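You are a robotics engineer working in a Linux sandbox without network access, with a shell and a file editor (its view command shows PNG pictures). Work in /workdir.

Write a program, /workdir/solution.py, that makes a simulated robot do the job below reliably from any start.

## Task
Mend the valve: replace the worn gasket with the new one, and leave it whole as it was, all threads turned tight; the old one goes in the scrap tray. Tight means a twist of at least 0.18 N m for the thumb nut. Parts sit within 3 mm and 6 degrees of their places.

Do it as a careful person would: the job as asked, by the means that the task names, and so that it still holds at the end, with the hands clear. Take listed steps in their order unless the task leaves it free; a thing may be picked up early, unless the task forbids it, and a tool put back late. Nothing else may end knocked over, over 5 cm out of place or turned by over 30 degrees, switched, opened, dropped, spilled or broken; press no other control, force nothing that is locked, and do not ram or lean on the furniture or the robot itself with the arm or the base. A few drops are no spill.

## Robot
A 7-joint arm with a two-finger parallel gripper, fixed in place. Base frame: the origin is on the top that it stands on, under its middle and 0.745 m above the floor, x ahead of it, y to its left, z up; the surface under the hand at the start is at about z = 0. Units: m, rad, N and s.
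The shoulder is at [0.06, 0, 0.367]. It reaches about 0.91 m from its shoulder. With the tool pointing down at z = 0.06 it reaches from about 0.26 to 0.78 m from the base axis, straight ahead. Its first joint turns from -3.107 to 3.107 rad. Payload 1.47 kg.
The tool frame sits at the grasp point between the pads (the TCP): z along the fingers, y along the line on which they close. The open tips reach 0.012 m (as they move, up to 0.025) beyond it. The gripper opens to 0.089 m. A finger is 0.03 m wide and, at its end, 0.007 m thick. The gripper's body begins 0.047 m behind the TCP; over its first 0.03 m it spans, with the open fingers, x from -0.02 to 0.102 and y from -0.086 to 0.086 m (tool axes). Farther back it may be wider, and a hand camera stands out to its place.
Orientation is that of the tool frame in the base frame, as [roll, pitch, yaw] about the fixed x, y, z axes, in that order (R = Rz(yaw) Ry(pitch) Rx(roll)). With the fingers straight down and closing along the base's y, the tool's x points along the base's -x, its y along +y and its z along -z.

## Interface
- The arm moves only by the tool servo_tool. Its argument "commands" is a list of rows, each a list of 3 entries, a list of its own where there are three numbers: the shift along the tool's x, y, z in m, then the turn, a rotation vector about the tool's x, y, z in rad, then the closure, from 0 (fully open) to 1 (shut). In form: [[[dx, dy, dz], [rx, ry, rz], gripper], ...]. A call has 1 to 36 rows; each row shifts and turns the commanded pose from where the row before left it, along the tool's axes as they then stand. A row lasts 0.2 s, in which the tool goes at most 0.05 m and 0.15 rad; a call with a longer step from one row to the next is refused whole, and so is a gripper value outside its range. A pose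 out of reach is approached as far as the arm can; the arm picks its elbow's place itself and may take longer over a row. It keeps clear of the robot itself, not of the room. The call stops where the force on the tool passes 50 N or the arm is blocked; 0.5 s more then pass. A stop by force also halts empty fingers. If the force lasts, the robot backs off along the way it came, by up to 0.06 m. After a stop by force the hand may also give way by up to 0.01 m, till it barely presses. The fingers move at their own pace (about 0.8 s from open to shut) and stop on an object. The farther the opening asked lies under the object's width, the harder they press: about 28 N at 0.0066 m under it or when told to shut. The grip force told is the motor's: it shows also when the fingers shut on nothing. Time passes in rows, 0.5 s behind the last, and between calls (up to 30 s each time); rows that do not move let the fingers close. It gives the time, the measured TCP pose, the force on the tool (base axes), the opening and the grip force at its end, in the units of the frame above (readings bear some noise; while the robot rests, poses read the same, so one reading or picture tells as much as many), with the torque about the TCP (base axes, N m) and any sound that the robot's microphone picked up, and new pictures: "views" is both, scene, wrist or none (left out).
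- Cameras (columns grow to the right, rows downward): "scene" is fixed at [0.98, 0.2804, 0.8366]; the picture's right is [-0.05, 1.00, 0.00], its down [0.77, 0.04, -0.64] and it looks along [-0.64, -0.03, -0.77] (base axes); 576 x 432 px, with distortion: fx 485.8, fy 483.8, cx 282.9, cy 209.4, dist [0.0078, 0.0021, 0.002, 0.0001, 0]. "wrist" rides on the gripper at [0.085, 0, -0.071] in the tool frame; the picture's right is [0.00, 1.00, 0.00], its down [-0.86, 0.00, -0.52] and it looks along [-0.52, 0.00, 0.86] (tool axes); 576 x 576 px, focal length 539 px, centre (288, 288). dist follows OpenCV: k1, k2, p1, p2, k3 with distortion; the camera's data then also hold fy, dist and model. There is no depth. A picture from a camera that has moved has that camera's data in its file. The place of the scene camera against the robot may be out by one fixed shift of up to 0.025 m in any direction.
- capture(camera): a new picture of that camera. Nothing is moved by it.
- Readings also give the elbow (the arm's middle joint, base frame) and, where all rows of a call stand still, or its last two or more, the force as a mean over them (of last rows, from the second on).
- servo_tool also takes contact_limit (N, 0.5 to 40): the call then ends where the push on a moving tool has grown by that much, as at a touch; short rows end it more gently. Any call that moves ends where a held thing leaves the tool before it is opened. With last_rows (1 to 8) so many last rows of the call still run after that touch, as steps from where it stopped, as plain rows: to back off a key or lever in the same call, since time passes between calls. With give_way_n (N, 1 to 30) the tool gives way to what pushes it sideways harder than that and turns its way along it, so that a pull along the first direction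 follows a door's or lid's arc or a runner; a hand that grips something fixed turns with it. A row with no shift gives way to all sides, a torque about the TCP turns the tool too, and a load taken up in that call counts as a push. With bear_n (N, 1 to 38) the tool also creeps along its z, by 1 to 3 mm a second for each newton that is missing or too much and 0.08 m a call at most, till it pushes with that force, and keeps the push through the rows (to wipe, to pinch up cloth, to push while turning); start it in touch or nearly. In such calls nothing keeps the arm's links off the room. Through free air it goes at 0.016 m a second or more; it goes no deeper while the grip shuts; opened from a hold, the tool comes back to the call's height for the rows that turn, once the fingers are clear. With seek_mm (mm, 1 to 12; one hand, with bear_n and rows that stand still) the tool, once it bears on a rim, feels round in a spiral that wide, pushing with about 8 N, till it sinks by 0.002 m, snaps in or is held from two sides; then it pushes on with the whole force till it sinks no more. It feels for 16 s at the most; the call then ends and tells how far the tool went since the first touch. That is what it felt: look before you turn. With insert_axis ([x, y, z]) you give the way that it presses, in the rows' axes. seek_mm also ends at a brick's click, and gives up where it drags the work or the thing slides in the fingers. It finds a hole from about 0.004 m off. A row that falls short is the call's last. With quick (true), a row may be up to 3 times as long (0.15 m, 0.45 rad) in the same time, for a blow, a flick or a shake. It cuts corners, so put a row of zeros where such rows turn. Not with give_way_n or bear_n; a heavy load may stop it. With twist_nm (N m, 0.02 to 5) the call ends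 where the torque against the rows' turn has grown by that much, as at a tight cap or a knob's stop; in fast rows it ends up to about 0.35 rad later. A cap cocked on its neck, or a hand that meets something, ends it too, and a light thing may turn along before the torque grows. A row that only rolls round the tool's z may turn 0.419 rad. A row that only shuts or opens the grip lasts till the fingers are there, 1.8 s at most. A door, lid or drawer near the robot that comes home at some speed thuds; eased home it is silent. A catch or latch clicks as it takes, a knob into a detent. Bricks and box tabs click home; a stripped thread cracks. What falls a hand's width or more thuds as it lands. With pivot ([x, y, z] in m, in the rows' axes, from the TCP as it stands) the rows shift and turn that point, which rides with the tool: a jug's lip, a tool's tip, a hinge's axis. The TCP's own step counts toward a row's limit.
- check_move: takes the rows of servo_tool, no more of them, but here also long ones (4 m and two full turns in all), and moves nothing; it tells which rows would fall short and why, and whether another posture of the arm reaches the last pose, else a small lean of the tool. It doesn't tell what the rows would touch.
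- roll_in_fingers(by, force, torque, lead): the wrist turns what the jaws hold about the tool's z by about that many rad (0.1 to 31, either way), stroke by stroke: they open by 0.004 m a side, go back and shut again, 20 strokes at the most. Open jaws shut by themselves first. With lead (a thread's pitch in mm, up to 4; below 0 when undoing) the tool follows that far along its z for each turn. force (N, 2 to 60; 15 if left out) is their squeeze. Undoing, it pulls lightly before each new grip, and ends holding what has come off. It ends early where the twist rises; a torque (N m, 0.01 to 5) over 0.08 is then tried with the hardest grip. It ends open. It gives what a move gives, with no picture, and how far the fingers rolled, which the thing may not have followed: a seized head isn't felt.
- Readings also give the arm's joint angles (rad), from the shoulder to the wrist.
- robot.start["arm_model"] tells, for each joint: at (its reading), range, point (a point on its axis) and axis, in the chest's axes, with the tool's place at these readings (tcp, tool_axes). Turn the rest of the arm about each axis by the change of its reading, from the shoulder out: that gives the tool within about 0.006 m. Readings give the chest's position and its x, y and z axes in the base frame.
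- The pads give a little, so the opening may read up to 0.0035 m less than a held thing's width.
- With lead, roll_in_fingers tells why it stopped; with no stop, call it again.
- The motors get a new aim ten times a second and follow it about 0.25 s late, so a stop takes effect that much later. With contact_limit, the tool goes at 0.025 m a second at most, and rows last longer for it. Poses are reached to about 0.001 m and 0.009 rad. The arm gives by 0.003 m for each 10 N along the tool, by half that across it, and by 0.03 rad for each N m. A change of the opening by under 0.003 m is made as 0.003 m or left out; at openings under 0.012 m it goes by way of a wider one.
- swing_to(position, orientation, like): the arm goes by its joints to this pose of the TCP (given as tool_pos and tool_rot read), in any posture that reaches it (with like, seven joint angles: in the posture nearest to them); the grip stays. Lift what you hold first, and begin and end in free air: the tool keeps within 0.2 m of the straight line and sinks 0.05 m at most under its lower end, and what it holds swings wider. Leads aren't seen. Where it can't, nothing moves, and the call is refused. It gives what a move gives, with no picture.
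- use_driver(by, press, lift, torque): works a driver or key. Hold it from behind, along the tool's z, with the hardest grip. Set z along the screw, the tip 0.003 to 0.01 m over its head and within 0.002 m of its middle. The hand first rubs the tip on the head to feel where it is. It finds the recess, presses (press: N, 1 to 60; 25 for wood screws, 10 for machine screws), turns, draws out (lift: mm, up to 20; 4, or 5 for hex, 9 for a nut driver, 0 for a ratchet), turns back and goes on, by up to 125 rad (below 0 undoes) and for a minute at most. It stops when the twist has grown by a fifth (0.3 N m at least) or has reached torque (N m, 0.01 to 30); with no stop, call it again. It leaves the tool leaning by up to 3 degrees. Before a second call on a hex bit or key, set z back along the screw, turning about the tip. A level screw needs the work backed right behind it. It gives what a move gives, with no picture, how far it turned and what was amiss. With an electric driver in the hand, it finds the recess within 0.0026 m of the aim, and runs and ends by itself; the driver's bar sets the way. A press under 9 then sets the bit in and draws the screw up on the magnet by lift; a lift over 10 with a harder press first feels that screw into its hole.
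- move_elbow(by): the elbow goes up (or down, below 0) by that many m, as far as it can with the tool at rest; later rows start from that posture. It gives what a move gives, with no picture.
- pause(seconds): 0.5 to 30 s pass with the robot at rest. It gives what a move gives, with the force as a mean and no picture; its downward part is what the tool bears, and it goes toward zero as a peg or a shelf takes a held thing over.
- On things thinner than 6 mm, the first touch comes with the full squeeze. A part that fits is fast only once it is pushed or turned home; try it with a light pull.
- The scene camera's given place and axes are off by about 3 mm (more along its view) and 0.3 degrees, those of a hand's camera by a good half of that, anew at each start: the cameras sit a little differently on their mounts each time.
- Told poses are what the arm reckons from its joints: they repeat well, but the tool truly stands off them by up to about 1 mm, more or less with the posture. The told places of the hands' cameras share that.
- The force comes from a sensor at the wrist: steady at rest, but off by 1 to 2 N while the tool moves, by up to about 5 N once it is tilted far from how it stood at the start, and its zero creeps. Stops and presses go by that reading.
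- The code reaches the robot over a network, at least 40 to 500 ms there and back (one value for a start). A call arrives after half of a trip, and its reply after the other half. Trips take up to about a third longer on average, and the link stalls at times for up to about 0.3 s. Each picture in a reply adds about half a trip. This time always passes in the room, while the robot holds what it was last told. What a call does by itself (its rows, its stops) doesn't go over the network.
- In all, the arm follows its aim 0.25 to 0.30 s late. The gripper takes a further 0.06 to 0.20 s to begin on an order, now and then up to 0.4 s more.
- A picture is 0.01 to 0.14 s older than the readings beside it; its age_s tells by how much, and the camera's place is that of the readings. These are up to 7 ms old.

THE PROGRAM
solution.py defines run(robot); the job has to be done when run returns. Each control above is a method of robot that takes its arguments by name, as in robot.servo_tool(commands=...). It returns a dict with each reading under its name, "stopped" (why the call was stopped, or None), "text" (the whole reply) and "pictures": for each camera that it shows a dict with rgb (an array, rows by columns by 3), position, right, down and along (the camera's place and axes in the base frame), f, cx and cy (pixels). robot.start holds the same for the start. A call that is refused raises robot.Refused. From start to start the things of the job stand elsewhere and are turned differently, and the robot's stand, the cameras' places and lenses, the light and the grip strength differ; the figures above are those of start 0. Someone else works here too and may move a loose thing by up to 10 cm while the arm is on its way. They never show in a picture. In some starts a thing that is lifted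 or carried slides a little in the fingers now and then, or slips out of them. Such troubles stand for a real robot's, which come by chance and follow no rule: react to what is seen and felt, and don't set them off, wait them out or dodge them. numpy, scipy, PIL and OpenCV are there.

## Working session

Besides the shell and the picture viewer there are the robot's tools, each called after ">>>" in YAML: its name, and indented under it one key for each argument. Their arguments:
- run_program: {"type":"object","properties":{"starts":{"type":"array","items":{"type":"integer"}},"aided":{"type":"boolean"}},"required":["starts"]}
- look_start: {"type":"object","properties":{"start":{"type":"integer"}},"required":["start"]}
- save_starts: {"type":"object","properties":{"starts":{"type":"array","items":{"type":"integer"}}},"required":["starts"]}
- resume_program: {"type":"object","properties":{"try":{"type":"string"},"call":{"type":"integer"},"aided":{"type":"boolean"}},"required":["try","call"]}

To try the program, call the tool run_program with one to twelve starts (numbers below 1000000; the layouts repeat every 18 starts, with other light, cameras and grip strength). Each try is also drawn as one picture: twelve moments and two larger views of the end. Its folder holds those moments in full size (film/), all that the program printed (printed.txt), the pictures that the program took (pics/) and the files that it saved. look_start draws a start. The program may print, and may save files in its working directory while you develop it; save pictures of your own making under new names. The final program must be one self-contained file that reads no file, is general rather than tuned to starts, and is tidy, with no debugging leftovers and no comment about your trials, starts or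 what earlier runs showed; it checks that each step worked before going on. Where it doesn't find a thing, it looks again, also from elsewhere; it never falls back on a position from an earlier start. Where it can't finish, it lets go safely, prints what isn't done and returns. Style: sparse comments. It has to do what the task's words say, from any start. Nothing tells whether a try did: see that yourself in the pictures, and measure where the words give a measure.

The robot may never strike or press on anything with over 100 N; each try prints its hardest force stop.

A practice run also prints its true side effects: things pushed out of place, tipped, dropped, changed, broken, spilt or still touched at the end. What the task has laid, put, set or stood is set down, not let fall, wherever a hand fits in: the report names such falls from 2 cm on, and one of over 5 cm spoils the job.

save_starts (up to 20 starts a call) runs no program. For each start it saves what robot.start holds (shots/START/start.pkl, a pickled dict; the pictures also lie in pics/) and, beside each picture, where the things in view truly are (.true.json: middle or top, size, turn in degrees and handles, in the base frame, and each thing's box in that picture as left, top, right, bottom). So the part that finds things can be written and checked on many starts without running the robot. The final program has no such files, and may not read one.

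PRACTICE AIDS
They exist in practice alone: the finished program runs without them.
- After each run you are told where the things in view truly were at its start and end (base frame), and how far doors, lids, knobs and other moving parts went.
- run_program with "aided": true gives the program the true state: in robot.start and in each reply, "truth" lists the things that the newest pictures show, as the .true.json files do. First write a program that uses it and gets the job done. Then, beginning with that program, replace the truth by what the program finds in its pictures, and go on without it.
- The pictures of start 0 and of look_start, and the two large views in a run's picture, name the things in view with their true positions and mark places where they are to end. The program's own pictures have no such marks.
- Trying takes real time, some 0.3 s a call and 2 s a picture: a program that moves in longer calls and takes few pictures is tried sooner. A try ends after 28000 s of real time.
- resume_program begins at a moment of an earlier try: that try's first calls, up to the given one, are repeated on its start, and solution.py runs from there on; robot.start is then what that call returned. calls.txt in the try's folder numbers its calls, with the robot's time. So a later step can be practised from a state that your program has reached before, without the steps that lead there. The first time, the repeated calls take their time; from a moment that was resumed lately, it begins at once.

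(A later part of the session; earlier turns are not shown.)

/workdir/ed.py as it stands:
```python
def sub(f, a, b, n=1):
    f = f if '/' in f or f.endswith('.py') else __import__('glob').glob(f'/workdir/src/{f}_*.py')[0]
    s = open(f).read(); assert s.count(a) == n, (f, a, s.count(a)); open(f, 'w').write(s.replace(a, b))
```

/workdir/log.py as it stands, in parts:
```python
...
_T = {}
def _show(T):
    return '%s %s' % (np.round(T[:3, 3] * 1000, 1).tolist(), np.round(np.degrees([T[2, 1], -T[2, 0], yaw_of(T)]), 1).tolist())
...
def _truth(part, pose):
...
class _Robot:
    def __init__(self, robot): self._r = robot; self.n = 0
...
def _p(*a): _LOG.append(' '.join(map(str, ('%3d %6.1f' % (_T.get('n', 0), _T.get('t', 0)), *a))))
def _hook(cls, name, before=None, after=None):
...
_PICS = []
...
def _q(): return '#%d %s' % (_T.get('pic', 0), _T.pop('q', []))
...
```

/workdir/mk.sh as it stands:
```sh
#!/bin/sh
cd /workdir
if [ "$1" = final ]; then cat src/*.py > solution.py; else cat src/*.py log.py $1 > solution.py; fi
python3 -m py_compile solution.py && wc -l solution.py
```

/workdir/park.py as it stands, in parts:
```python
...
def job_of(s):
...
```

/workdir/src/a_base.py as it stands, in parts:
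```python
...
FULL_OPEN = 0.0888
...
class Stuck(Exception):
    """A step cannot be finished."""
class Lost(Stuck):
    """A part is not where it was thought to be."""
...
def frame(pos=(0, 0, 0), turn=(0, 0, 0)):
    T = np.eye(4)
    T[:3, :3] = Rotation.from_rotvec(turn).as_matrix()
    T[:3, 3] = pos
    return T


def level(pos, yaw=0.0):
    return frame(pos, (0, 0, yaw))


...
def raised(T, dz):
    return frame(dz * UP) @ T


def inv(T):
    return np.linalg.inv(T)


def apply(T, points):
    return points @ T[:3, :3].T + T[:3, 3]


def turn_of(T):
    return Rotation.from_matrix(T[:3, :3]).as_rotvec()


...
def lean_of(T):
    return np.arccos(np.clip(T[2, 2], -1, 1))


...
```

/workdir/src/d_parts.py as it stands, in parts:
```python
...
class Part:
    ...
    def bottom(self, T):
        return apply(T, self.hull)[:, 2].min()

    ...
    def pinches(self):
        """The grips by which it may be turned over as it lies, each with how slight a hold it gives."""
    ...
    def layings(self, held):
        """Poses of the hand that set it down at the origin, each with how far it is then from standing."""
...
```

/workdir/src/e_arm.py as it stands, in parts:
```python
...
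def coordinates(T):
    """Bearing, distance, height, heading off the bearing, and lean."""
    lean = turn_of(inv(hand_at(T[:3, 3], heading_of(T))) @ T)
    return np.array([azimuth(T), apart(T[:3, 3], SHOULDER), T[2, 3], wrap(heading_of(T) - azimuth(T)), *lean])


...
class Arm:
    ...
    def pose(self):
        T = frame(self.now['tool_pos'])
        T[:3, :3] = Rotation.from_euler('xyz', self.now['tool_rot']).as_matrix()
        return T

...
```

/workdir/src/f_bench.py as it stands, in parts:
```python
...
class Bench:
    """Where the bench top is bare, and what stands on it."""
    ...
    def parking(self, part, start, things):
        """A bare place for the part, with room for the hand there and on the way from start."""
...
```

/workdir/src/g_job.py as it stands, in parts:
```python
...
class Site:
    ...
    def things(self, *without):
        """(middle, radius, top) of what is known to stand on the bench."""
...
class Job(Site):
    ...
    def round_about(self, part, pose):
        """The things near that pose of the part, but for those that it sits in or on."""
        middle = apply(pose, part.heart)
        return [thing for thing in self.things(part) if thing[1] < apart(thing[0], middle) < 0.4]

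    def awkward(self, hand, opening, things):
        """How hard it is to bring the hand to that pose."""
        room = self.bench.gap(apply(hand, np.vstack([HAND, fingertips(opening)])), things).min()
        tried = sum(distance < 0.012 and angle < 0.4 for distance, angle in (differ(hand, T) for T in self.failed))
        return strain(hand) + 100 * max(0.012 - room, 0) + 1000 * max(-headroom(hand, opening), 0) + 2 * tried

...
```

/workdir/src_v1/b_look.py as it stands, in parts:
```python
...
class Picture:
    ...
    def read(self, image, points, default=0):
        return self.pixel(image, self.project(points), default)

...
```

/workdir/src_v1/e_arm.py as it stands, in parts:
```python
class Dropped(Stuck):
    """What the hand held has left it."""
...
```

```bash
cd /workdir && cat log.py drop.py dev.py ed.py park.py
```

```text
# ---- development log ----
import time as _time
_T = {}
def _show(T):
    return '%s %s' % (np.round(T[:3, 3] * 1000, 1).tolist(), np.round(np.degrees([T[2, 1], -T[2, 0], yaw_of(T)]), 1).tolist())
_NAMES = {'handle': 'valve handle', 'lid': 'valve lid', 'rotor': 'valve rotor'}
def _truth(part, pose):
    ts = [t for t in _T.get('now', []) if t['name'] == _NAMES.get(part.name, part.name) and 'centre' in t]
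    if not ts: return ''
    t = min(ts, key=lambda t: apart(t['centre'], pose[:3, 3]))
    c = np.array(t['centre'], float)
    mine = apply(pose, np.array([0, 0, part.height / 2]))
    if part.name == 'lid': mine = mine + polar(0.014, np.radians(t['yaw'] + 90))
    dy = np.degrees(wrap(yaw_of(pose) - np.radians(t['yaw']), 2 * PI / 5 if part.fold == 5 else 2 * PI)) if part.fold else 0
    return '| true %s yaw %s tilt %s err %s dyaw %.1f' % (t['centre'], t['yaw'], t['tilt'], np.round((mine - c) * 1000, 1).tolist(), dy)
class _Robot:
    def __init__(self, robot): self._r = robot; self.n = 0
    def __getattr__(self, name):
        f = getattr(self._r, name)
        if name in ('start', 'Refused'): return f
        def call(**kw):
            self.n += 1; _T['n'] = self.n
            o = f(**kw)
            if 'time_s' in o: _T['t'] = o['time_s']
            if name == 'capture' and 'truth' in o: _T['now'] = o['truth']
            heard = [l for l in o['text'].split('\n') if 'heard' in l]
            heard += [l for l in o['text'].split('\n') if 'out of reach' in l]
            if name == 'swing_to': _p('SWING', o['joint angles'])
            if name != 'capture' and (o.get('stopped') or heard):
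                _p('   ', name, {k: v for k, v in kw.items() if k != 'commands'}, 'z', o['tool_pos'][2], 'F', o['force'], 'T', o['wrist_torque'][2], 'w', o['gripper_width'], heard, (o.get('stopped') or '').replace('the force on the tool changed by as much as was asked', 'touch').replace('the commanded pose', 'cp')[:90])
            return o
        return call
_LOG = []
def _p(*a): _LOG.append(' '.join(map(str, ('%3d %6.1f' % (_T.get('n', 0), _T.get('t', 0)), *a))))
def _hook(cls, name, before=None, after=None):
    f = getattr(cls, name, None)
    if f is None: return
    def g(self, *a, **k):
        if before: before(self, *a, **k)
        r = f(self, *a, **k)
        if after: after(self, r, *a, **k)
        return r
    setattr(cls, name, g)
_PICS = []
def _pic(s, p, *a, **k):
    p.index = len(_PICS)
    _PICS.append(dict(n=_T['n'], told=p.told, eye=p.eye, hand=p.hand, opening=p.opening, balance=p.balance, truth=_T.get('now'), matches=[]))
_hook(Arm, 'picture', after=_pic)
def _m(self, r, part, picture, *a, **k):
    _T.setdefault('q', []).append(round(float(r.quality), 2)); _T['pic'] = picture.index
    _PICS[picture.index]['matches'].append((part.name, a, tuple(r), self.valve))
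def _q(): return '#%d %s' % (_T.get('pic', 0), _T.pop('q', []))
_hook(Job, 'match', after=_m)
_hook(Job, 'see', after=lambda s, r, part, *a, **k: _p('  see', part.name, _q(), 'shift %.1f' % (r * 1000), _show(part.pose), _truth(part, part.pose)))
def _ih(s, part): _T['held'] = part.held
_hook(Job, 'see_in_hand', before=_ih, after=lambda s, r, part: _p('  hand', part.name, _q(), 'chg', _show(inv(_T['held']) @ part.held), 'w', s.arm.width, s.arm.now['grip_force'], _truth(part, part.pose)))
_hook(Job, 'find', before=lambda s, part, *a, **k: _p('FIND', part.name), after=lambda s, r, part, *a, **k: _p('  found', _show(part.pose), _truth(part, part.pose)))
_hook(Job, 'carry', before=lambda s, part, *a, **k: _p('CARRY', part.name))
_hook(Job, 'put', after=lambda s, r, part, *a, **k: _p('  put', r, _show(part.pose), 'home', part.home is not None and _show(part.home), 'q', s.arm.now['joint angles']))
_hook(Job, 'survey', after=lambda s, r: _p('valve', _show(s.valve), 'lens', np.round(s.arm.lens[:3, 3] * 1000, 1), np.round(turn_of(s.arm.lens) * 1000, 1), 'tray', _show(s.tray), 'new', _show(s.new.pose), 'park', [np.round(apply(inv(s.valve), p.parking)[:2], 2).tolist() for p in s.parts[:6]]))
def _tw(s, r, angle, *a, **k):
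    if abs(angle) < 0.2: _T.setdefault('tw', []).append(s.twist)
_hook(Arm, 'roll', after=_tw)
_hook(Job, 'tighten', after=lambda s, r, nut: _p('  tighten', r, _T.pop('tw', []), 'z', round(nut.pose[2, 3] - nut.home[2, 3], 4), 'w', s.arm.width))
_hook(Arm, 'untwist', before=lambda s, st: _p('UNTWIST', s.now['joint angles'], np.round(coordinates(s.aim), 2)))
_hook(Job, 'travel', after=lambda s, r, g: _p('    at', np.round(coordinates(g)[[0, 1, 2, 3, 5]], 2), np.round(s.arm.now['joint angles'], 2)))
_ex = Stuck.__init__
def _exi(self, *a):
    _p('RAISE', type(self).__name__.upper(), *a); Exception.__init__(self, *a)
    if isinstance(self, Dropped) and 'truth' in _T['robot'].start:
        for cam in 'scene', 'wrist':
            _p('   seen', cam, [(t['name'], t['centre'], t['yaw'], t['tilt']) for t in _T['robot'].capture(camera=cam)['truth'] if 'centre' in t and 'tray' not in t['name'] and t['name'] != 'leaflet'])
            _PICS.append(dict(n=_T['n'], truth=_T['now']))
Stuck.__init__ = _exi
_run = run
def run(robot):
    t0 = _time.process_time(); _T['robot'] = robot
    try:
        _run(_Robot(robot))
    finally:
        import pickle; pickle.dump(_PICS, open('pics.pkl', 'wb'))
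        _p('END cpu', round(_time.process_time() - t0))
        open('log.txt', 'w').write('\n'.join(_LOG) + '\n')
    print(_LOG[-1], {k: n for k in ('FIND', 'UNTWIST', 'put False', 'out of reach', 'DROP') if (n := sum(k in l for l in _LOG))})


# ---- development: let go of the load in mid-carry ----
_D = dict(left=None, chance=lambda part: 0.0, rng=None, seed=0)
_follow = Arm.follow
def _dfollow(self, poses, **guards):
    if _D['left'] is None or not self.holding or guards:
        return _follow(self, poses, **guards)
    n = _D['left']
    if n >= len(poses):
        _D['left'] -= len(poses)
        return _follow(self, poses, **guards)
    _D['left'] = None
    some = [self.aim, *poses[:n + 3]][:37]
    wide = min(self.holding + 0.012, FULL_OPEN)
    rows = [row(a, b, 0.0 if k < n else wide) for k, (a, b) in enumerate(zip(some, some[1:]))]
    self.now = self.robot.servo_tool(commands=rows)
    self.aim, self.holding, self.opening = some[-1], 0.0, wide
    self.now = self.robot.servo_tool(commands=[row(self.aim, self.aim, wide)] * 3)
    _p('INJECTED at', _show(self.aim))
    raise Dropped('it slipped out of the fingers')
Arm.follow = _dfollow
def _arm_drop(job, r, part, *a, **k):
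    if _D['rng'] is None:
        _D['rng'] = np.random.default_rng(int(np.asarray(_T['robot'].start['pictures']['scene']['rgb']).sum()) + _D['seed'])
    _D['left'] = int(_D['rng'].integers(5, 20)) if _D['rng'].random() < _D['chance'](part) else None
_hook(Job, 'pick', after=_arm_drop)
import glob, json, pickle, sys, time
import numpy as np, cv2
from PIL import Image
SRC = sorted(glob.glob('/workdir/src/[a-z]_*.py'))
for f in SRC:
    exec(compile(open(f).read(), f, 'exec'))
from viz import save, gam
MOUNT = np.eye(4); MOUNT[:3] = np.array([[0, 1, 0], [-0.856, 0, -0.517], [-0.517, 0, 0.856], [0.085, 0, -0.071]]).T
def pic(f, opening=0.0888):
    c = json.load(open(f.replace('.png', '.json')))
    c['rgb'] = np.array(Image.open(f).convert('RGB'))
    p = Picture(c)
    if 'wrist' in f: p.hand, p.opening = p.told @ inv(MOUNT), opening
    return p
def rp(run, n, opening=0.0888):
    return pic(glob.glob(f'/workdir/runs/{run:03d}_*/pics/{n:03d}_wrist.png')[0], opening)
def things(s):
    out = {}
    for c in ('scene', 'wrist'):
        for t in json.load(open(f'/workdir/shots/{s % 18}/pics/000_{c}.true.json'))['things']:
            out.setdefault(t['name'], t)
    return out
def show(T): return np.round(T[:3, 3] * 1000, 1).tolist(), np.round(np.degrees([T[2, 1], -T[2, 0], yaw_of(T)]), 1).tolist()
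def valve_truth(s):
    t = things(s)['valve handle']; return level([*t['centre'][:2], 0], np.radians(t['yaw']))
def survey(s, run=17):
    return [pic(f) for f in sorted(glob.glob(f'/workdir/runs/{run:03d}_start{s}/pics/*_wrist.png'))[1:]]
def overlay(p, solids, T, zoom=2, size=None, g=0.7):
    pts, n, col = outline(p, solids, T)
    uv = p.project(apply(T, pts))
    im = cv2.resize(gam(p.rgb, g), None, fx=zoom, fy=zoom, interpolation=cv2.INTER_CUBIC)
    for q in (uv + 0.5) * zoom - 0.5:
        cv2.circle(im, (int(round(q[0] * 16)), int(round(q[1] * 16))), 16, (0, 255, 0), -1, cv2.LINE_AA, 4)
    if size and len(uv):
        c = np.clip(((uv.min(0) + uv.max(0)) / 2 * zoom).astype(int), size // 2, np.array(im.shape[1::-1]) - size // 2)
        im = im[c[1] - size // 2:c[1] + size // 2, c[0] - size // 2:c[0] + size // 2]
    return im
def rundir(run, s=None):
    return glob.glob(f'/workdir/runs/{run:03d}_start{"*" if s is None else s}')[0]
def logged(run, s=None):
    d = rundir(run, s)
    meta = pickle.load(open(glob.glob(d + '/**/pics.pkl', recursive=True)[0], 'rb'))
    fs = sorted(glob.glob(d + '/pics/*.png'), key=lambda f: int(f.split('/')[-1].split('_')[0]))[-len(meta):]
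    return list(zip(fs, meta))
def lp(entry):
    f, m = entry
    p = pic(f); p.told, p.eye, p.hand, p.opening, p.balance = m['told'], m['eye'], m['hand'], m['opening'], m['balance']
    return p
def sub(f, a, b, n=1):
    f = f if '/' in f or f.endswith('.py') else __import__('glob').glob(f'/workdir/src/{f}_*.py')[0]
    s = open(f).read(); assert s.count(a) == n, (f, a, s.count(a)); open(f, 'w').write(s.replace(a, b))
exec(open('/workdir/dev.py').read())
class R: start = dict(tool_pos=[0,0,0], tool_rot=[0,0,0], gripper_width=0.08)
def job_of(s):
    run = 25 if s < 12 else 26
    S = pickle.load(open(rundir(run, s) + '/survey.pkl', 'rb'))
    L = logged(run, s)
    ps = [lp(e) for e in L if 'wrist' in e[0]]
    ps = [p for p in ps if p.hand[2, 3] > 0.25]
    for p in ps: p.eye, p.balance = p.told @ S['lens'], S['balance']
    j = Job(R); j.valve, j.tray, j.new.pose = S['valve'], S['tray'], S['new']
    seats = [HANDLE_Z * UP, *polar(STUD_CIRCLE, STUD_ANGLES, NUT_Z), LID_Z * UP, ROTOR_Z * UP, GASKET_Z * UP]
    for part, seat in zip(j.parts, seats): part.pose = part.home = j.valve @ frame(seat)
    return j, ps
def draw(j, ps, s):
    b = j.bench
    acc = np.zeros(b.grid.shape, np.float32); n = np.zeros(b.grid.shape[:2])
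    for p in ps[::-1]:
        uv = p.project(b.grid); seen = p.read(p.clear, b.grid, False)
        acc += sample(p.smooth, uv) * seen[..., None]; n += seen
    im = (acc / np.maximum(n, 1)[..., None]).astype(np.uint8)
    im = cv2.resize(im, None, fx=2, fy=2)
    def px(P): return tuple(np.rint((np.asarray(P)[:2] - b.origin[:2])[::-1] / CELL * 2).astype(int).tolist())
    cs, _ = cv2.findContours(cv2.resize((b.margin > 0).astype(np.uint8), None, fx=2, fy=2), cv2.RETR_LIST, cv2.CHAIN_APPROX_NONE)
    cv2.drawContours(im, cs, -1, (0, 255, 0), 1)
    for m, r, t in j.things(): cv2.circle(im, px(m), int(r / CELL * 2), (255, 255, 255), 1)
    for p, c in zip(j.parts[:6], [(0, 0, 255), (255, 255, 0), (255, 255, 0), (255, 255, 0), (0, 0, 0), (255, 0, 255)]):
        cv2.circle(im, px(p.parking), int(p.radius / CELL * 2), c, 2)
    cv2.circle(im, px(SHOULDER), 4, (255, 0, 0), -1)
    V = valve_truth(s)
    cv2.line(im, px(apply(V, np.array([-.6, -.225, 0]))), px(apply(V, np.array([.6, -.225, 0]))), (255, 0, 0), 1)
    im = np.ascontiguousarray(im[::-1, ::-1][20:-20, 20:-20])
    cv2.putText(im, str(s), (5, 20), 0, 0.7, (255, 255, 255), 2)
    return im
if __name__ == '__main__':
    ims = []
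    for s in map(int, sys.argv[1:]):
        j, ps = job_of(s)
        t0 = time.process_time()
        j.bench = Bench(j.valve, ps, j.things())
        things_ = j.things()
        for part in (j.lid, j.rotor, j.handle, *j.nuts):
            part.parking = j.bench.parking(part, part.home[:3, 3], things_)
            things_.append((part.parking, part.radius, part.height))
        print(s, len(ps), '%.1fs' % (time.process_time() - t0), 'valve', np.round(coordinates(hand_at(j.valve[:3, 3], 0))[:2], 2), [np.round(apply(inv(j.valve), p.parking)[:2], 2).tolist() for p in j.parts[:6]])
        ims.append(draw(j, ps, s))
    save(ims, 3)
```

```bash
cd /workdir && cat > /tmp/e.py <<'EOF'
from ed import sub
s = open('log.py').read()
a = s.index("_hook(Job, 'match', after=_m)")
b = s.index("_run = run")
s = s[:a] + '''_hook(Site, 'match', after=_m)
_hook(Site, 'see', after=lambda s, r, part, *a, **k: _p('  see', part.name, _q(), 'shift %.1f' % (r * 1000), _show(part.pose), _truth(part, part.pose)))
def _ih(s, part): _T['held'] = part.held
_hook(Site, 'see_in_hand', before=_ih, after=lambda s, r, part: _p('  hand', part.name, _q(), 'chg', _show(inv(_T['held']) @ part.held), 'w', s.arm.width, s.arm.now['grip_force'], _truth(part, part.pose)))
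_hook(Site, 'find', before=lambda s, part, *a, **k: _p('FIND', part.name), after=lambda s, r, part, *a, **k: _p('  found', _q(), _show(part.pose), 'lean %.0f' % np.degrees(lean_of(part.pose)), _truth(part, part.pose)))
_hook(Site, 'examine', before=lambda s, part, rough: _p('  EXAMINE', part.name, _show(rough), 'lean %.0f' % np.degrees(lean_of(rough)), _truth(part, rough)), after=lambda s, r, part, rough: _p('  examined', r))
def _mo(part, r, pictures, guesses, valve):
    _p('    make_out', len(pictures), 'q %.2f' % r.quality, r.pose is not None and (_show(r.pose), 'lean %.0f' % np.degrees(lean_of(r.pose)), 'bottom %.1f' % (1000 * part.bottom(r.pose))), '#', [p.index for p in pictures])
_hook(Part, 'make_out', after=_mo)
_hook(Job, 'carry', before=lambda s, part, *a, **k: _p('CARRY', part.name))
_hook(Job, 'turn_over', before=lambda s, part: _p('TURNOVER', part.name), after=lambda s, r, part: _p('  turned', _show(part.pose), 'lean %.0f' % np.degrees(lean_of(part.pose)), 'hand', np.round(coordinates(s.target), 2)))
_hook(Job, 'reach', before=lambda s, part, grip, hold: _p('  reach', part.name, np.round(coordinates(part.pose @ grip), 2), 'awk %.2f' % s.awkward(part.pose @ grip, hold.opening, s.round_about(part, part.pose))))
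_hook(Job, 'start_thread', after=lambda s, r, nut: _p('  thread', r and 'taken' or 'NOTTAKEN'))
_hook(Job, 'unscrew', after=lambda s, r, nut: _p('  unscrewed', round((nut.pose[2, 3] - nut.home[2, 3]) * 1000, 1)))
_hook(Job, 'put', after=lambda s, r, part, *a, **k: _p('  put', _show(part.pose), 'home', part.home is not None and _show(part.home), 'q', s.arm.now['joint angles']))
_hook(Job, 'plan', after=lambda s, r: _p('valve', _show(s.valve), 'lens', np.round(s.arm.lens[:3, 3] * 1000, 1), np.round(turn_of(s.arm.lens) * 1000, 1), 'tray', _show(s.tray), 'new', _show(s.new.pose), 'park', [np.round(apply(inv(s.valve), p.parking)[:2], 2).tolist() for p in s.parts[:6]]))
def _tw(s, r, angle, *a, **k):
    if abs(angle) < 0.2: _T.setdefault('tw', []).append(s.twist)
_hook(Arm, 'roll', after=_tw)
_hook(Job, 'tighten', after=lambda s, r, nut: _p('  tighten', r, _T.pop('tw', []), 'z', round(nut.pose[2, 3] - nut.home[2, 3], 4), 'w', s.arm.width))
_hook(Arm, 'untwist', before=lambda s, st: _p('UNTWIST', s.now['joint angles'], np.round(coordinates(s.aim), 2)))
def _mv(s, goal, *a, **k): _T['top'] = max(_T.get('top', 0), goal[2, 3])
_hook(Arm, 'move', before=_mv)
_hook(Site, 'travel', before=lambda s, g: _T.update(top=0), after=lambda s, r, g: _p('    at', np.round(coordinates(g)[[0, 1, 2, 3, 5]], 2), 'over %.2f' % _T['top'], np.round(s.arm.now['joint angles'], 2)))
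def _exi(self, *a):
    _p('RAISE', type(self).__name__.upper(), *a); Exception.__init__(self, *a)
    if 'slipped' in a[0] and 'truth' in _T['robot'].start:
        for cam in 'scene', 'wrist':
            _p('   seen', cam, [(t['name'], t['centre'], t['yaw'], t['tilt']) for t in _T['robot'].capture(camera=cam)['truth'] if 'centre' in t and 'tray' not in t['name'] and t['name'] != 'leaflet'])
            _PICS.append(dict(n=_T['n'], truth=_T['now']))
Stuck.__init__ = _exi
''' + s[b:]
s = s.replace("('FIND', 'UNTWIST', 'put False', 'out of reach', 'DROP')", "('FIND', 'UNTWIST', 'BLOCKED', 'CRAMPED', 'slipped', 'TURNOVER', 'NOTTAKEN')")
open('log.py', 'w').write(s)
sub('drop.py', "min(self.holding + 0.012, FULL_OPEN)", "min(self.width + 0.012, FULL_OPEN)")
sub('drop.py', "some[-1], 0.0, wide", "some[-1], False, wide")
sub('drop.py', "raise Dropped('it slipped", "raise Lost('it slipped")
sub('park.py', "        things_ = j.things()\n", "")
sub('park.py', """            part.parking = j.bench.parking(part, part.home[:3, 3], things_)
            things_.append((part.parking, part.radius, part.height))
""", "            j.parking(part)\n")
EOF
python3 /tmp/e.py 2>&1 || PYTHONPATH=$PYTHONPATH:/workdir python3 /tmp/e.py; ./mk.sh && python3 park.py 0 1 2 3 4 5 6 7 8
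```

```text
1547 solution.py
0 6 1.4s valve [0.85 0.41] [[-0.13, 0.11], [0.01, -0.16], [-0.05, -0.16], [0.18, -0.08], [0.19, 0.04], [-0.13, -0.11]]
1 6 1.4s valve [1.13 0.38] [[0.28, -0.12], [-0.08, -0.13], [0.01, -0.16], [0.21, -0.18], [0.17, 0.13], [0.13, -0.11]]
2 6 1.5s valve [1.13 0.38] [[0.06, 0.15], [0.32, -0.13], [0.08, -0.15], [-0.08, -0.13], [0.2, -0.07], [0.23, 0.21]]
3 6 1.4s valve [1.03 0.32] [[0.21, 0.16], [0.08, -0.15], [0.3, 0.21], [-0.0, -0.16], [0.3, -0.12], [0.17, 0.04]]
4 6 1.4s valve [1.   0.36] [[0.08, -0.15], [0.24, -0.03], [0.06, 0.16], [0.14, -0.03], [0.18, 0.09], [0.31, -0.1]]
5 6 1.4s valve [-0.81  0.26] [[0.25, -0.11], [0.14, 0.08], [0.22, 0.11], [0.35, -0.08], [0.37, 0.27], [0.13, -0.11]]
6 6 1.5s valve [0.86 0.36] [[0.23, 0.19], [0.23, 0.06], [0.08, -0.14], [0.31, -0.14], [0.2, -0.07], [0.14, 0.11]]
7 6 1.5s valve [1.04 0.32] [[0.11, -0.13], [0.3, 0.21], [0.21, -0.15], [0.0, -0.16], [0.17, 0.11], [0.3, -0.1]]
8 6 1.6s valve [0.34 0.25] [[-0.06, 0.16], [0.4, -0.09], [0.07, 0.16], [0.43, -0.14], [0.18, 0.08], [0.29, -0.1]]
```

View /workdir/pics/m.png

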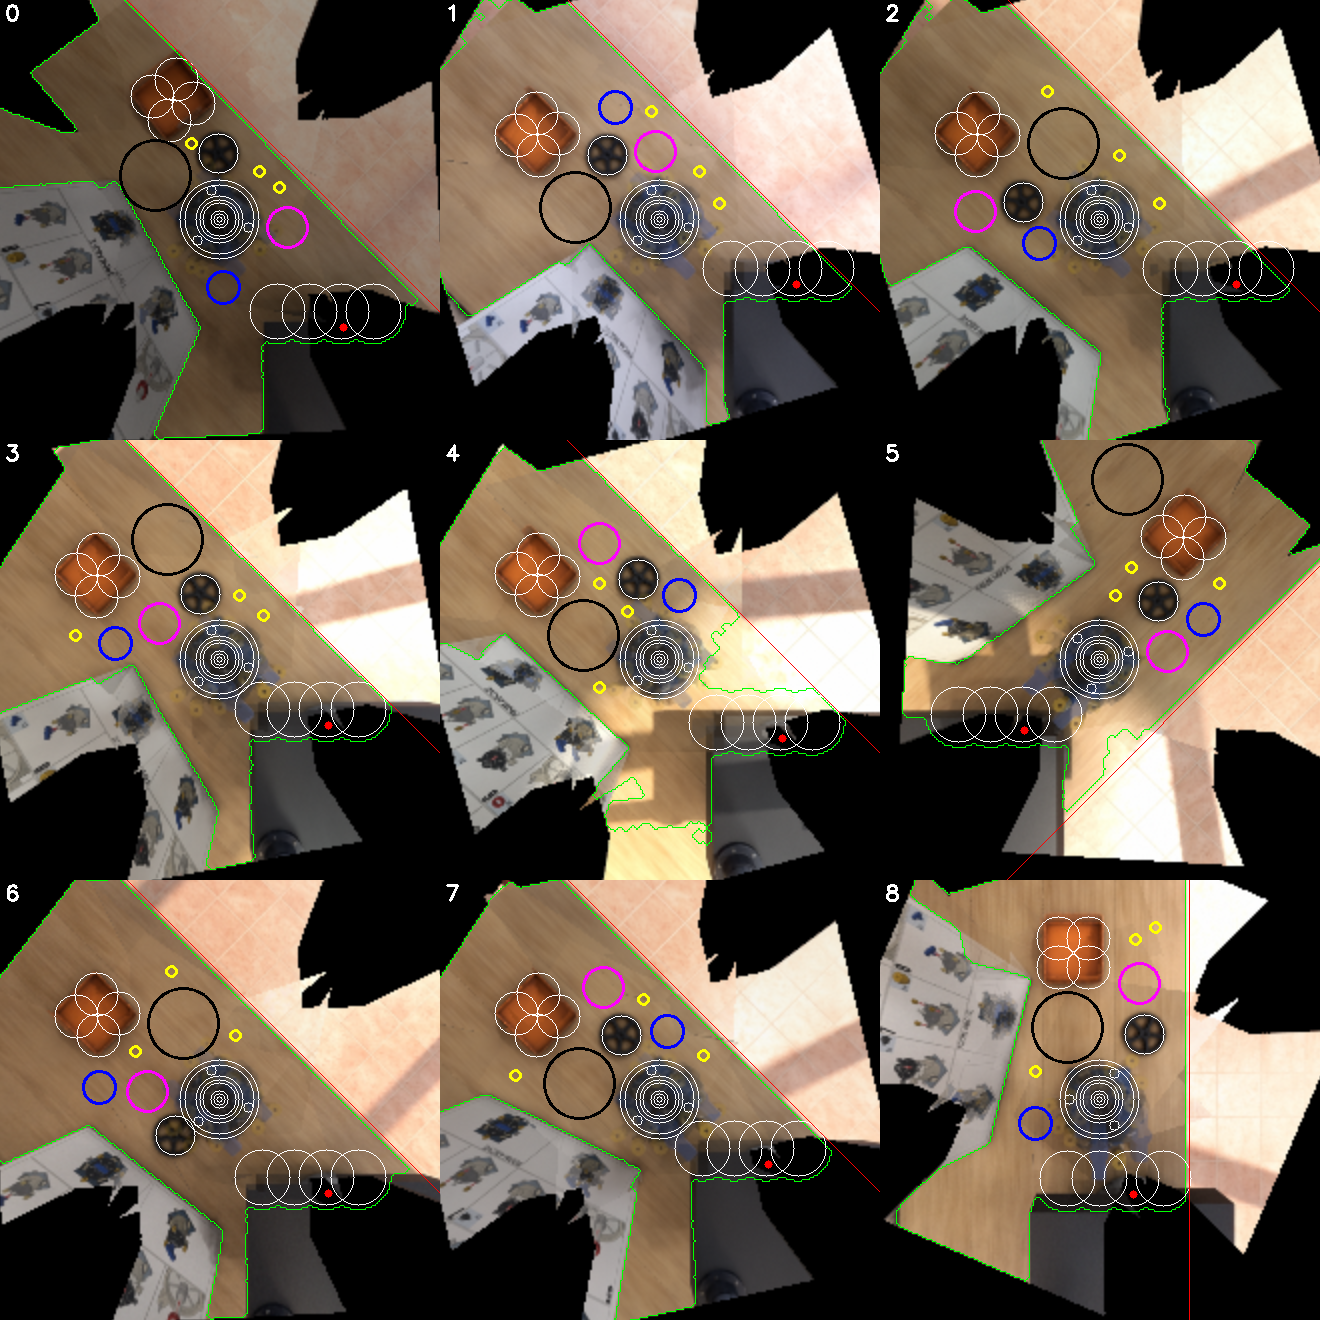

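```bash
cd /workdir && python3 park.py 9 10 11 12 13 14 15 16 17 && cat > t6.py <<'EOF'
exec(open('/workdir/park.py').read().split("if __name__")[0])
j, ps = job_of(3)
j.bench = Bench(j.valve, ps, j.things())
for part in (j.lid, j.rotor, j.handle, *j.nuts): j.parking(part)
for part, leans in ((j.nuts[0], (52, 90, 180)), (j.handle, (106, 180, 90)), (j.rotor, (116,)), (j.lid, (180, 160))):
    for lean in leans:
        for yaw in (0, 2, 4):
            home = part.pose
            T = level(j.rotor.parking, yaw) @ frame(turn=(np.radians(lean), 0, 0))
            part.pose = raised(T, -part.bottom(T))
            t0 = time.process_time()
            here = j.round_about(part, part.pose)
            def cost(grip, slight):
                aside = frame(part.pinch.slide * part.pose[:3, 2] * [1, 1, 0])
                return (slight, min(left for _, left in part.layings(inv(grip))), max(j.awkward(T @ part.pose @ grip, part.pinch.opening, here) for T in (np.eye(4), aside)))
            opts = list(part.pinches())
            if not opts: print(part.name, lean, 'none'); part.pose = home; continue
            grip, slight = min(opts, key=lambda o: sum(cost(*o)))
            hand, left = min(part.layings(inv(grip)), key=lambda o: o[1])
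            print(part.name, lean, yaw, len(opts), 'cost', np.round(cost(grip, slight), 2), 'pick', np.round(coordinates(part.pose @ grip)[2:], 3), 'lay', np.round(coordinates(hand)[[2, 4, 5]], 3), 'lean %.0f bottom %.1f' % (np.degrees(lean_of(hand @ inv(grip))), 1000 * part.bottom(hand @ inv(grip))), '%.1fs' % (time.process_time() - t0))
            part.pose = home
EOF
python3 t6.py
```

```text
9 6 1.5s valve [-0.62  0.26] [[0.11, -0.13], [0.16, -0.03], [0.31, 0.21], [0.23, -0.01], [0.17, 0.11], [0.36, -0.11]]
10 6 1.7s valve [0.97 0.41] [[0.11, -0.13], [-0.12, 0.09], [-0.03, -0.16], [0.27, -0.14], [0.18, 0.09], [-0.13, -0.11]]
11 6 1.4s valve [-0.26  0.46] [[0.21, 0.13], [-0.07, -0.14], [-0.33, -0.15], [0.23, 0.22], [-0.2, -0.08], [0.14, -0.11]]
12 6 1.5s valve [1.12 0.38] [[0.07, -0.16], [0.16, -0.15], [-0.08, -0.13], [0.24, 0.17], [0.29, -0.12], [0.19, 0.06]]
13 17 1.9s valve [1.09 0.43] [[0.27, -0.11], [0.09, -0.13], [-0.03, -0.16], [0.25, -0.03], [0.18, 0.09], [-0.13, -0.11]]
14 6 1.4s valve [1.03 0.32] [[0.23, 0.18], [0.0, -0.16], [0.23, 0.1], [0.29, 0.25], [0.27, -0.11], [0.11, -0.13]]
15 6 1.9s valve [0.19 0.45] [[-0.14, -0.1], [0.22, 0.01], [0.09, -0.13], [-0.22, 0.27], [-0.17, 0.13], [0.15, 0.09]]
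16 6 1.5s valve [1.18 0.33] [[0.06, -0.16], [0.22, 0.11], [0.23, -0.06], [0.27, 0.2], [0.35, -0.12], [0.18, 0.01]]
17 6 1.4s valve [1.18 0.33] [[0.2, 0.08], [0.1, -0.16], [0.24, 0.17], [0.29, 0.19], [0.2, -0.07], [0.36, -0.11]]
thumb nut 52 0 954 cost [0.24 0.55 0.06] pick [ 0.035  0.553  0.     0.035 -0.   ] lay [ 0.032  0.    -0.6  ] lean 16 bottom 0.0 2.3s
thumb nut 52 2 954 cost [0.24 0.03 0.06] pick [ 0.034 -0.58  -0.    -0.384  0.   ] lay [ 0.031 -0.     0.54 ] lean 1 bottom -0.0 2.3s
thumb nut 52 4 954 cost [0.24 0.03 0.18] pick [ 0.034 -1.778  0.     0.384  0.   ] lay [ 0.031  0.    -0.54 ] lean 1 bottom 0.0 2.3s
thumb nut 90 0 594 cost [0.24 1.94 0.06] pick [0.034 0.555 0.    0.    0.   ] lay [ 0.031  0.    -0.6  ] lean 56 bottom -0.0 1.4s
thumb nut 90 2 594 cost [0.24 0.74 0.06] pick [ 0.033 -0.578 -0.    -0.349  0.   ] lay [ 0.029 -0.     0.9  ] lean 18 bottom 0.9 1.4s
thumb nut 90 4 594 cost [0.24 1.05 0.14] pick [ 0.034  1.367 -0.    -0.175  0.   ] lay [ 0.029 -0.     0.9  ] lean 28 bottom 0.6 1.4s
thumb nut 180 0 2376 cost [0.48 4.13 0.  ] pick [ 0.031  0.018  0.    -0.175 -0.   ] lay [ 0.03 -0.    0.9 ] lean 118 bottom 0.0 5.8s
thumb nut 180 2 2376 cost [0.48 4.13 0.01] pick [ 0.031 -0.076  0.    -0.175  0.   ] lay [ 0.03 -0.    0.9 ] lean 118 bottom 0.0 5.9s
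thumb nut 180 4 2376 cost [0.48 4.13 0.01] pick [ 0.031  0.09   0.    -0.175 -0.   ] lay [ 0.03 -0.    0.9 ] lean 118 bottom 0.0 5.9s
handle 106 0 180 cost [0.24 2.64 0.06] pick [ 0.026  0.57   0.    -0.07   0.   ] lay [ 0.03  0.   -0.6 ] lean 76 bottom 0.0 0.5s
handle 106 2 180 cost [0.   1.22 0.06] pick [ 0.022 -0.569 -0.    -0.279 -0.   ] lay [ 0.035 -0.     0.96 ] lean 35 bottom 0.0 0.5s
handle 106 4 180 cost [0.   1.94 0.13] pick [ 0.022  1.348 -0.     0.07   0.   ] lay [ 0.032 -0.     0.96 ] lean 55 bottom 0.2 0.5s
handle 180 0 198 cost [0.48 4.13 0.05] pick [ 0.021  0.539  0.    -0.175  0.   ] lay [ 0.025 -0.     0.9  ] lean 118 bottom 0.0 0.5s
handle 180 2 198 cost [0.48 4.13 0.06] pick [ 0.021 -0.597  0.    -0.175 -0.   ] lay [ 0.025 -0.     0.9  ] lean 118 bottom 0.0 0.5s
handle 180 4 198 cost [0.48 4.13 0.14] pick [ 0.021  1.395  0.    -0.175 -0.   ] lay [ 0.025 -0.     0.9  ] lean 118 bottom 0.0 0.5s
handle 90 0 198 cost [0.   2.29 0.23] pick [ 0.021  0.571  0.    -0.175  0.   ] lay [ 0.03  0.   -0.6 ] lean 66 bottom 0.0 0.5s
handle 90 2 198 cost [0.   0.87 0.06] pick [ 0.021 -0.568 -0.    -0.175  0.   ] lay [ 0.035 -0.     0.96 ] lean 25 bottom -0.0 0.5s
handle 90 4 198 cost [0.   1.22 0.13] pick [ 0.021  1.345 -0.    -0.     0.   ] lay [ 0.035 -0.     0.96 ] lean 35 bottom 0.0 0.5s
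rotor 116 0 87 cost [0.27 0.96 5.77] pick [ 0.033 -2.527 -0.    -0.105  0.   ] lay [ 0.084 -0.     1.44 ] lean 27 bottom -0.0 0.2s
rotor 116 2 87 cost [0.27 0.38 2.19] pick [ 0.034 -0.53  -0.    -0.454  0.   ] lay [0.079 0.    1.38 ] lean 11 bottom 0.0 0.2s
rotor 116 4 87 cost [0.   1.31 4.32] pick [ 0.032  1.268 -0.     0.07  -0.   ] lay [ 0.093 -0.     1.44 ] lean 37 bottom 0.0 0.2s
lid 180 0 486 cost [0.   2.36 0.94] pick [ 0.052 -0.434  0.    -0.524  0.   ] lay [ 0.129 -0.     1.44 ] lean 67 bottom -0.0 1.3s
lid 180 2 486 cost [0.27 2.71 0.4 ] pick [ 0.056 -0.525  0.    -0.349 -0.   ] lay [ 0.127 -0.     1.44 ] lean 77 bottom 0.0 1.3s
lid 180 4 486 cost [0.27 2.71 0.33] pick [ 0.056 -0.609  0.    -0.349 -0.   ] lay [ 0.127 -0.     1.44 ] lean 77 bottom -0.0 1.3s
lid 160 0 477 cost [0.51 3.67 0.16] pick [ 0.079  0.601  0.    -0.698  0.   ] lay [ 0.032 -0.     0.96 ] lean 105 bottom 0.0 1.2s
lid 160 2 477 cost [0.   2.36 0.05] pick [ 0.085 -0.523  0.    -0.175  0.   ] lay [ 0.129 -0.     1.44 ] lean 67 bottom 0.0 1.2s
lid 160 4 477 cost [0.27 3.05 0.13] pick [ 0.084  1.282  0.     0.175 -0.   ] lay [ 0.129 -0.     1.44 ] lean 87 bottom 0.0 1.2s
```

View /workdir/pics/m.png

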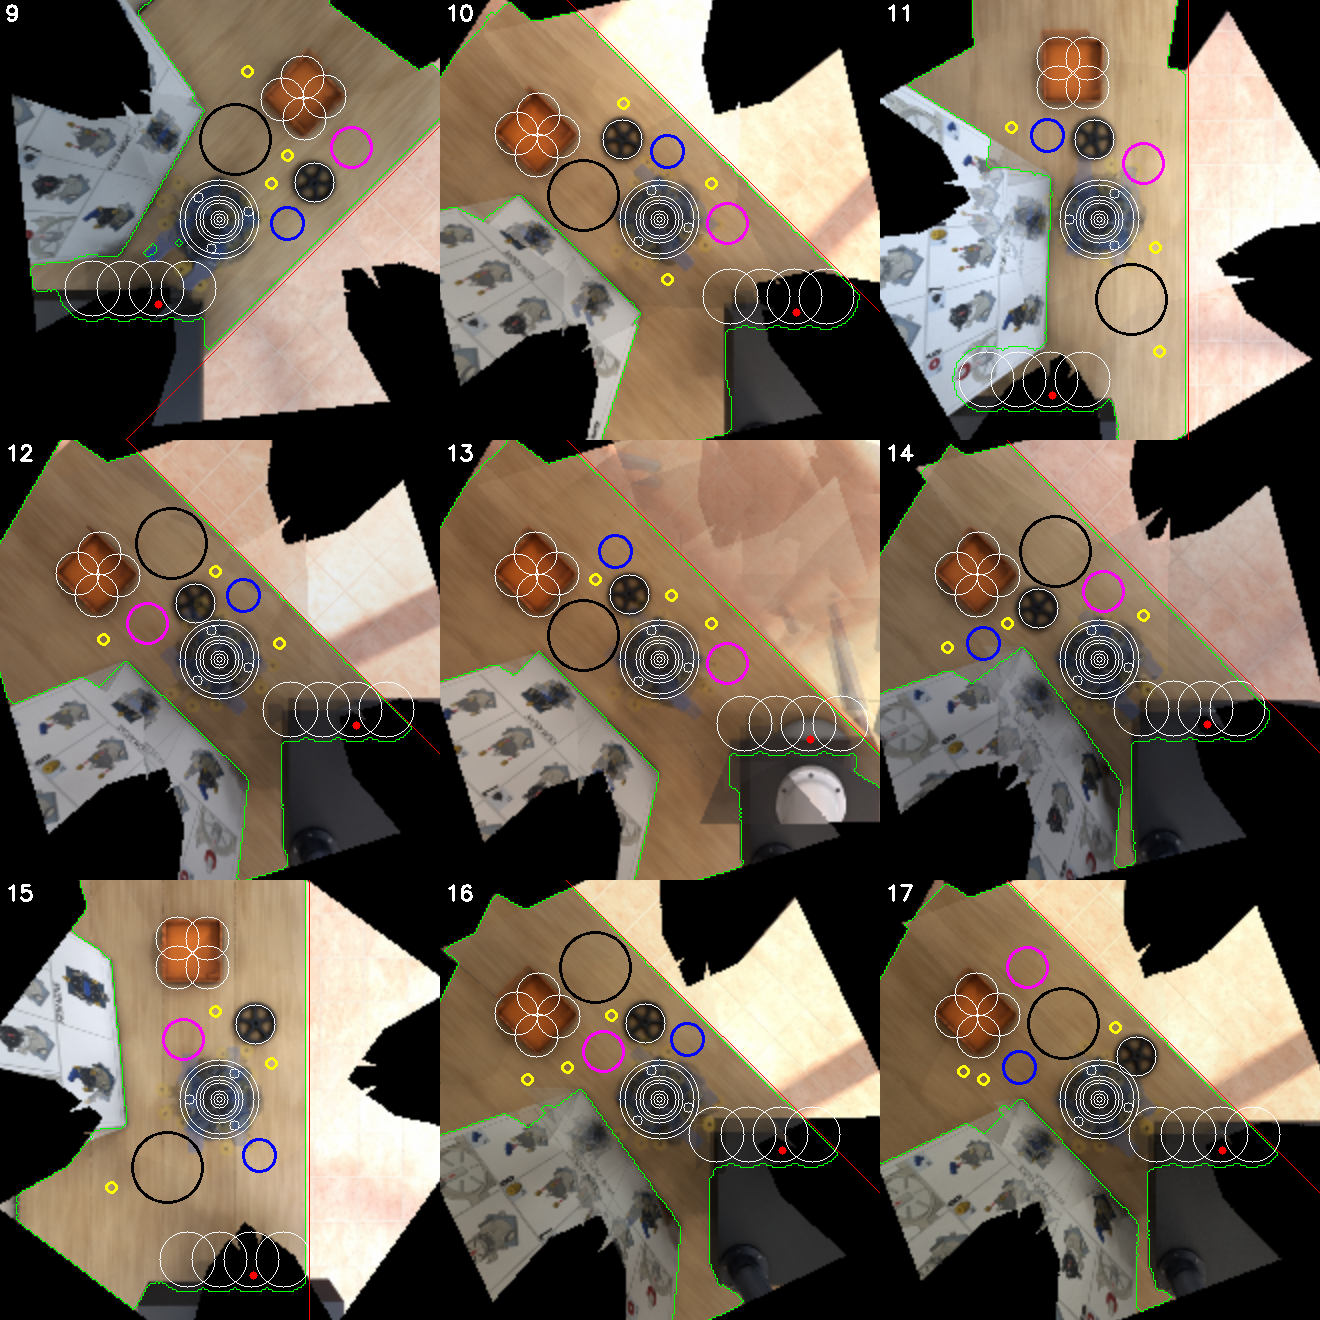

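>>> run_program:
  starts: [40,41,42,43,44,45]
  aided: true

```text
start 40: the program ran to its end; ended at 1218 s after 543 calls; force stops 0; side effects: none; picture: runs/036_start40/film.png
truly, at the start (base frame, m): new gasket middle [0.459, 0.361, 0.005], turned 85.0 degrees; valve rotor middle [0.258, 0.308, 0.106], turned 45.0 degrees; valve lid middle [0.248, 0.317, 0.1], turned 45.0 degrees; thumb nut middle [0.204, 0.361, 0.095], turned 45.0 degrees; thumb nut middle [0.238, 0.234, 0.096], turned 45.0 degrees; thumb nut middle [0.332, 0.327, 0.096], turned 45.0 degrees; valve handle middle [0.258, 0.308, 0.145], turned 45.0 degrees; valve scrap top [0.47, 0.612, 0.004], turned 45.0 degrees; leaflet middle [0.108, 0.6, 0.133], turned 48.0 degrees
truly, at the end (base frame, m): valve lid middle [0.248, 0.318, 0.1], turned 45.0 degrees; thumb nut middle [0.204, 0.361, 0.096], turned 54.0 degrees; thumb nut middle [0.238, 0.234, 0.096], turned 112.0 degrees; thumb nut middle [0.332, 0.327, 0.096], turned -96.0 degrees; valve handle middle [0.257, 0.307, 0.145], turned 45.0 degrees; worn gasket middle [0.471, 0.614, 0.009], turned 148.0 degrees; valve scrap top [0.47, 0.612, 0.004], turned 45.0 degrees; leaflet middle [0.108, 0.6, 0.133], turned 48.0 degrees
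543 1217.8 END cpu 30 {'FIND': 1, 'UNTWIST': 3, 'BLOCKED': 1, 'NOTTAKEN': 9}

start 41: the program ran to its end; ended at 1084 s after 452 calls; force stops 0; side effects: none; picture: runs/036_start41/film.png
truly, at the start (base frame, m): new gasket middle [0.383, -0.334, 0.005], turned 57.0 degrees; valve lid middle [0.247, -0.178, 0.1], turned -45.0 degrees; thumb nut middle [0.291, -0.134, 0.095], turned -45.0 degrees; thumb nut middle [0.164, -0.168, 0.096], turned -45.0 degrees; thumb nut middle [0.257, -0.261, 0.096], turned -45.0 degrees; valve handle middle [0.237, -0.187, 0.145], turned -45.0 degrees; valve scrap top [0.541, -0.399, 0.004], turned -45.0 degrees
truly, at the end (base frame, m): valve lid middle [0.247, -0.177, 0.1], turned -45.0 degrees; thumb nut middle [0.291, -0.134, 0.096], turned 159.0 degrees; thumb nut middle [0.164, -0.168, 0.096], turned 128.0 degrees; thumb nut middle [0.257, -0.261, 0.096], turned 6.0 degrees; valve handle middle [0.237, -0.187, 0.145], turned -47.0 degrees; worn gasket middle [0.541, -0.398, 0.009], turned 42.0 degrees; valve scrap top [0.541, -0.399, 0.004], turned -45.0 degrees; scrap tray middle [0.541, -0.399, 0.011], turned -45.0 degrees
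452 1084.1 END cpu 27 {'UNTWIST': 4, 'CRAMPED': 1}

start 42: the program ran to its end; ended at 1154 s after 438 calls; force stops 0; side effects: none; picture: runs/036_start42/film.png
truly, at the start (base frame, m): new gasket middle [0.204, 0.383, 0.005], turned 159.0 degrees; valve lid middle [0.284, 0.282, 0.1], turned 45.0 degrees; thumb nut middle [0.24, 0.326, 0.095], turned 45.0 degrees; thumb nut middle [0.274, 0.199, 0.096], turned 45.0 degrees; thumb nut middle [0.367, 0.292, 0.096], turned 45.0 degrees; valve handle middle [0.294, 0.272, 0.145], turned 45.0 degrees; valve scrap top [0.506, 0.576, 0.004], turned 45.0 degrees
truly, at the end (base frame, m): valve lid middle [0.285, 0.282, 0.1], turned 45.0 degrees; thumb nut middle [0.24, 0.326, 0.096], turned -124.0 degrees; thumb nut middle [0.274, 0.199, 0.096], turned 132.0 degrees; thumb nut middle [0.367, 0.292, 0.096], turned -78.0 degrees; valve handle middle [0.294, 0.272, 0.145], turned 45.0 degrees; worn gasket middle [0.504, 0.576, 0.009], turned 148.0 degrees; valve scrap top [0.506, 0.577, 0.004], turned 45.0 degrees
438 1154.2 END cpu 26 {'UNTWIST': 2}

start 43: the program ran to its end; ended at 1035 s after 453 calls; force stops 0; side effects: none; picture: runs/036_start43/film.png
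truly, at the start (base frame, m): new gasket middle [0.383, 0.368, 0.005], turned 11.0 degrees; valve lid middle [0.213, 0.282, 0.1], turned 45.0 degrees; thumb nut middle [0.169, 0.326, 0.095], turned 45.0 degrees; thumb nut middle [0.203, 0.199, 0.096], turned 45.0 degrees; thumb nut middle [0.296, 0.292, 0.096], turned 45.0 degrees; valve handle middle [0.223, 0.272, 0.145], turned 45.0 degrees; valve scrap top [0.435, 0.576, 0.004], turned 45.0 degrees
truly, at the end (base frame, m): valve lid middle [0.213, 0.282, 0.1], turned 45.0 degrees; thumb nut middle [0.169, 0.326, 0.096], turned -122.0 degrees; thumb nut middle [0.203, 0.199, 0.096], turned 101.0 degrees; thumb nut middle [0.296, 0.292, 0.096], turned 64.0 degrees; valve handle middle [0.223, 0.272, 0.145], turned 45.0 degrees; worn gasket middle [0.435, 0.578, 0.009], turned 148.0 degrees; valve scrap top [0.435, 0.577, 0.004], turned 45.0 degrees; leaflet middle [0.055, 0.551, 0.133], turned 64.0 degrees; scrap tray middle [0.435, 0.577, 0.011], turned 45.0 degrees
451 1035.0 END cpu 50 {'FIND': 1, 'UNTWIST': 1, 'slipped': 1}

start 44: the program ran to its end; ended at 1110 s after 461 calls; force stops 0; side effects: none; picture: runs/036_start44/film.png
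truly, at the start (base frame, m): new gasket middle [0.463, -0.026, 0.005], turned 171.0 degrees; valve rotor middle [0.3, 0.085, 0.106], turned 0.0 degrees; valve lid middle [0.3, 0.099, 0.1], turned 0.0 degrees; thumb nut middle [0.3, 0.161, 0.095], turned 0.0 degrees; thumb nut middle [0.234, 0.047, 0.096], turned 0.0 degrees; thumb nut middle [0.366, 0.047, 0.096], turned 0.0 degrees; valve handle middle [0.3, 0.085, 0.145], turned 0.0 degrees; valve scrap top [0.665, 0.15, 0.004], turned 0.0 degrees
truly, at the end (base frame, m): valve rotor middle [0.3, 0.085, 0.106], turned -1.0 degrees; valve lid middle [0.299, 0.099, 0.1], turned 0.0 degrees; thumb nut middle [0.3, 0.161, 0.096], turned -159.0 degrees; thumb nut middle [0.234, 0.047, 0.096], turned 43.0 degrees; thumb nut middle [0.366, 0.047, 0.096], turned 60.0 degrees; valve handle middle [0.3, 0.085, 0.145], turned 0.0 degrees; worn gasket middle [0.667, 0.151, 0.009], turned 100.0 degrees; valve scrap top [0.665, 0.15, 0.004], turned 0.0 degrees; leaflet middle [0.421, 0.4, 0.133], turned -14.0 degrees; scrap tray middle [0.665, 0.15, 0.011], turned 0.0 degrees
461 1109.5 END cpu 27 {'UNTWIST': 5, 'CRAMPED': 2}

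start 45: the program ran to its end; ended at 1062 s after 448 calls; force stops 0; side effects: none; picture: runs/036_start45/film.png
truly, at the start (base frame, m): new gasket middle [0.364, -0.388, 0.005], turned 171.0 degrees; valve rotor middle [0.272, -0.152, 0.106], turned -45.0 degrees; valve lid middle [0.282, -0.142, 0.1], turned -45.0 degrees; thumb nut middle [0.326, -0.098, 0.095], turned -45.0 degrees; thumb nut middle [0.199, -0.132, 0.096], turned -45.0 degrees; thumb nut middle [0.292, -0.225, 0.096], turned -45.0 degrees; valve handle middle [0.272, -0.152, 0.145], turned -45.0 degrees; valve scrap top [0.576, -0.364, 0.004], turned -45.0 degrees; scrap tray middle [0.576, -0.364, 0.011], turned -45.0 degrees; leaflet middle [0.411, 0.072, 0.133], turned -30.0 degrees
truly, at the end (base frame, m): valve lid middle [0.282, -0.143, 0.1], turned -45.0 degrees; thumb nut middle [0.326, -0.098, 0.096], turned -51.0 degrees; thumb nut middle [0.199, -0.132, 0.096], turned 127.0 degrees; thumb nut middle [0.292, -0.225, 0.096], turned -13.0 degrees; valve handle middle [0.272, -0.153, 0.145], turned -45.0 degrees; worn gasket middle [0.577, -0.363, 0.009], turned 48.0 degrees; valve scrap top [0.577, -0.364, 0.004], turned -45.0 degrees; scrap tray middle [0.577, -0.364, 0.011], turned -45.0 degrees; leaflet middle [0.411, 0.072, 0.133], turned -30.0 degrees
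448 1062.4 END cpu 26 {'UNTWIST': 3}
```

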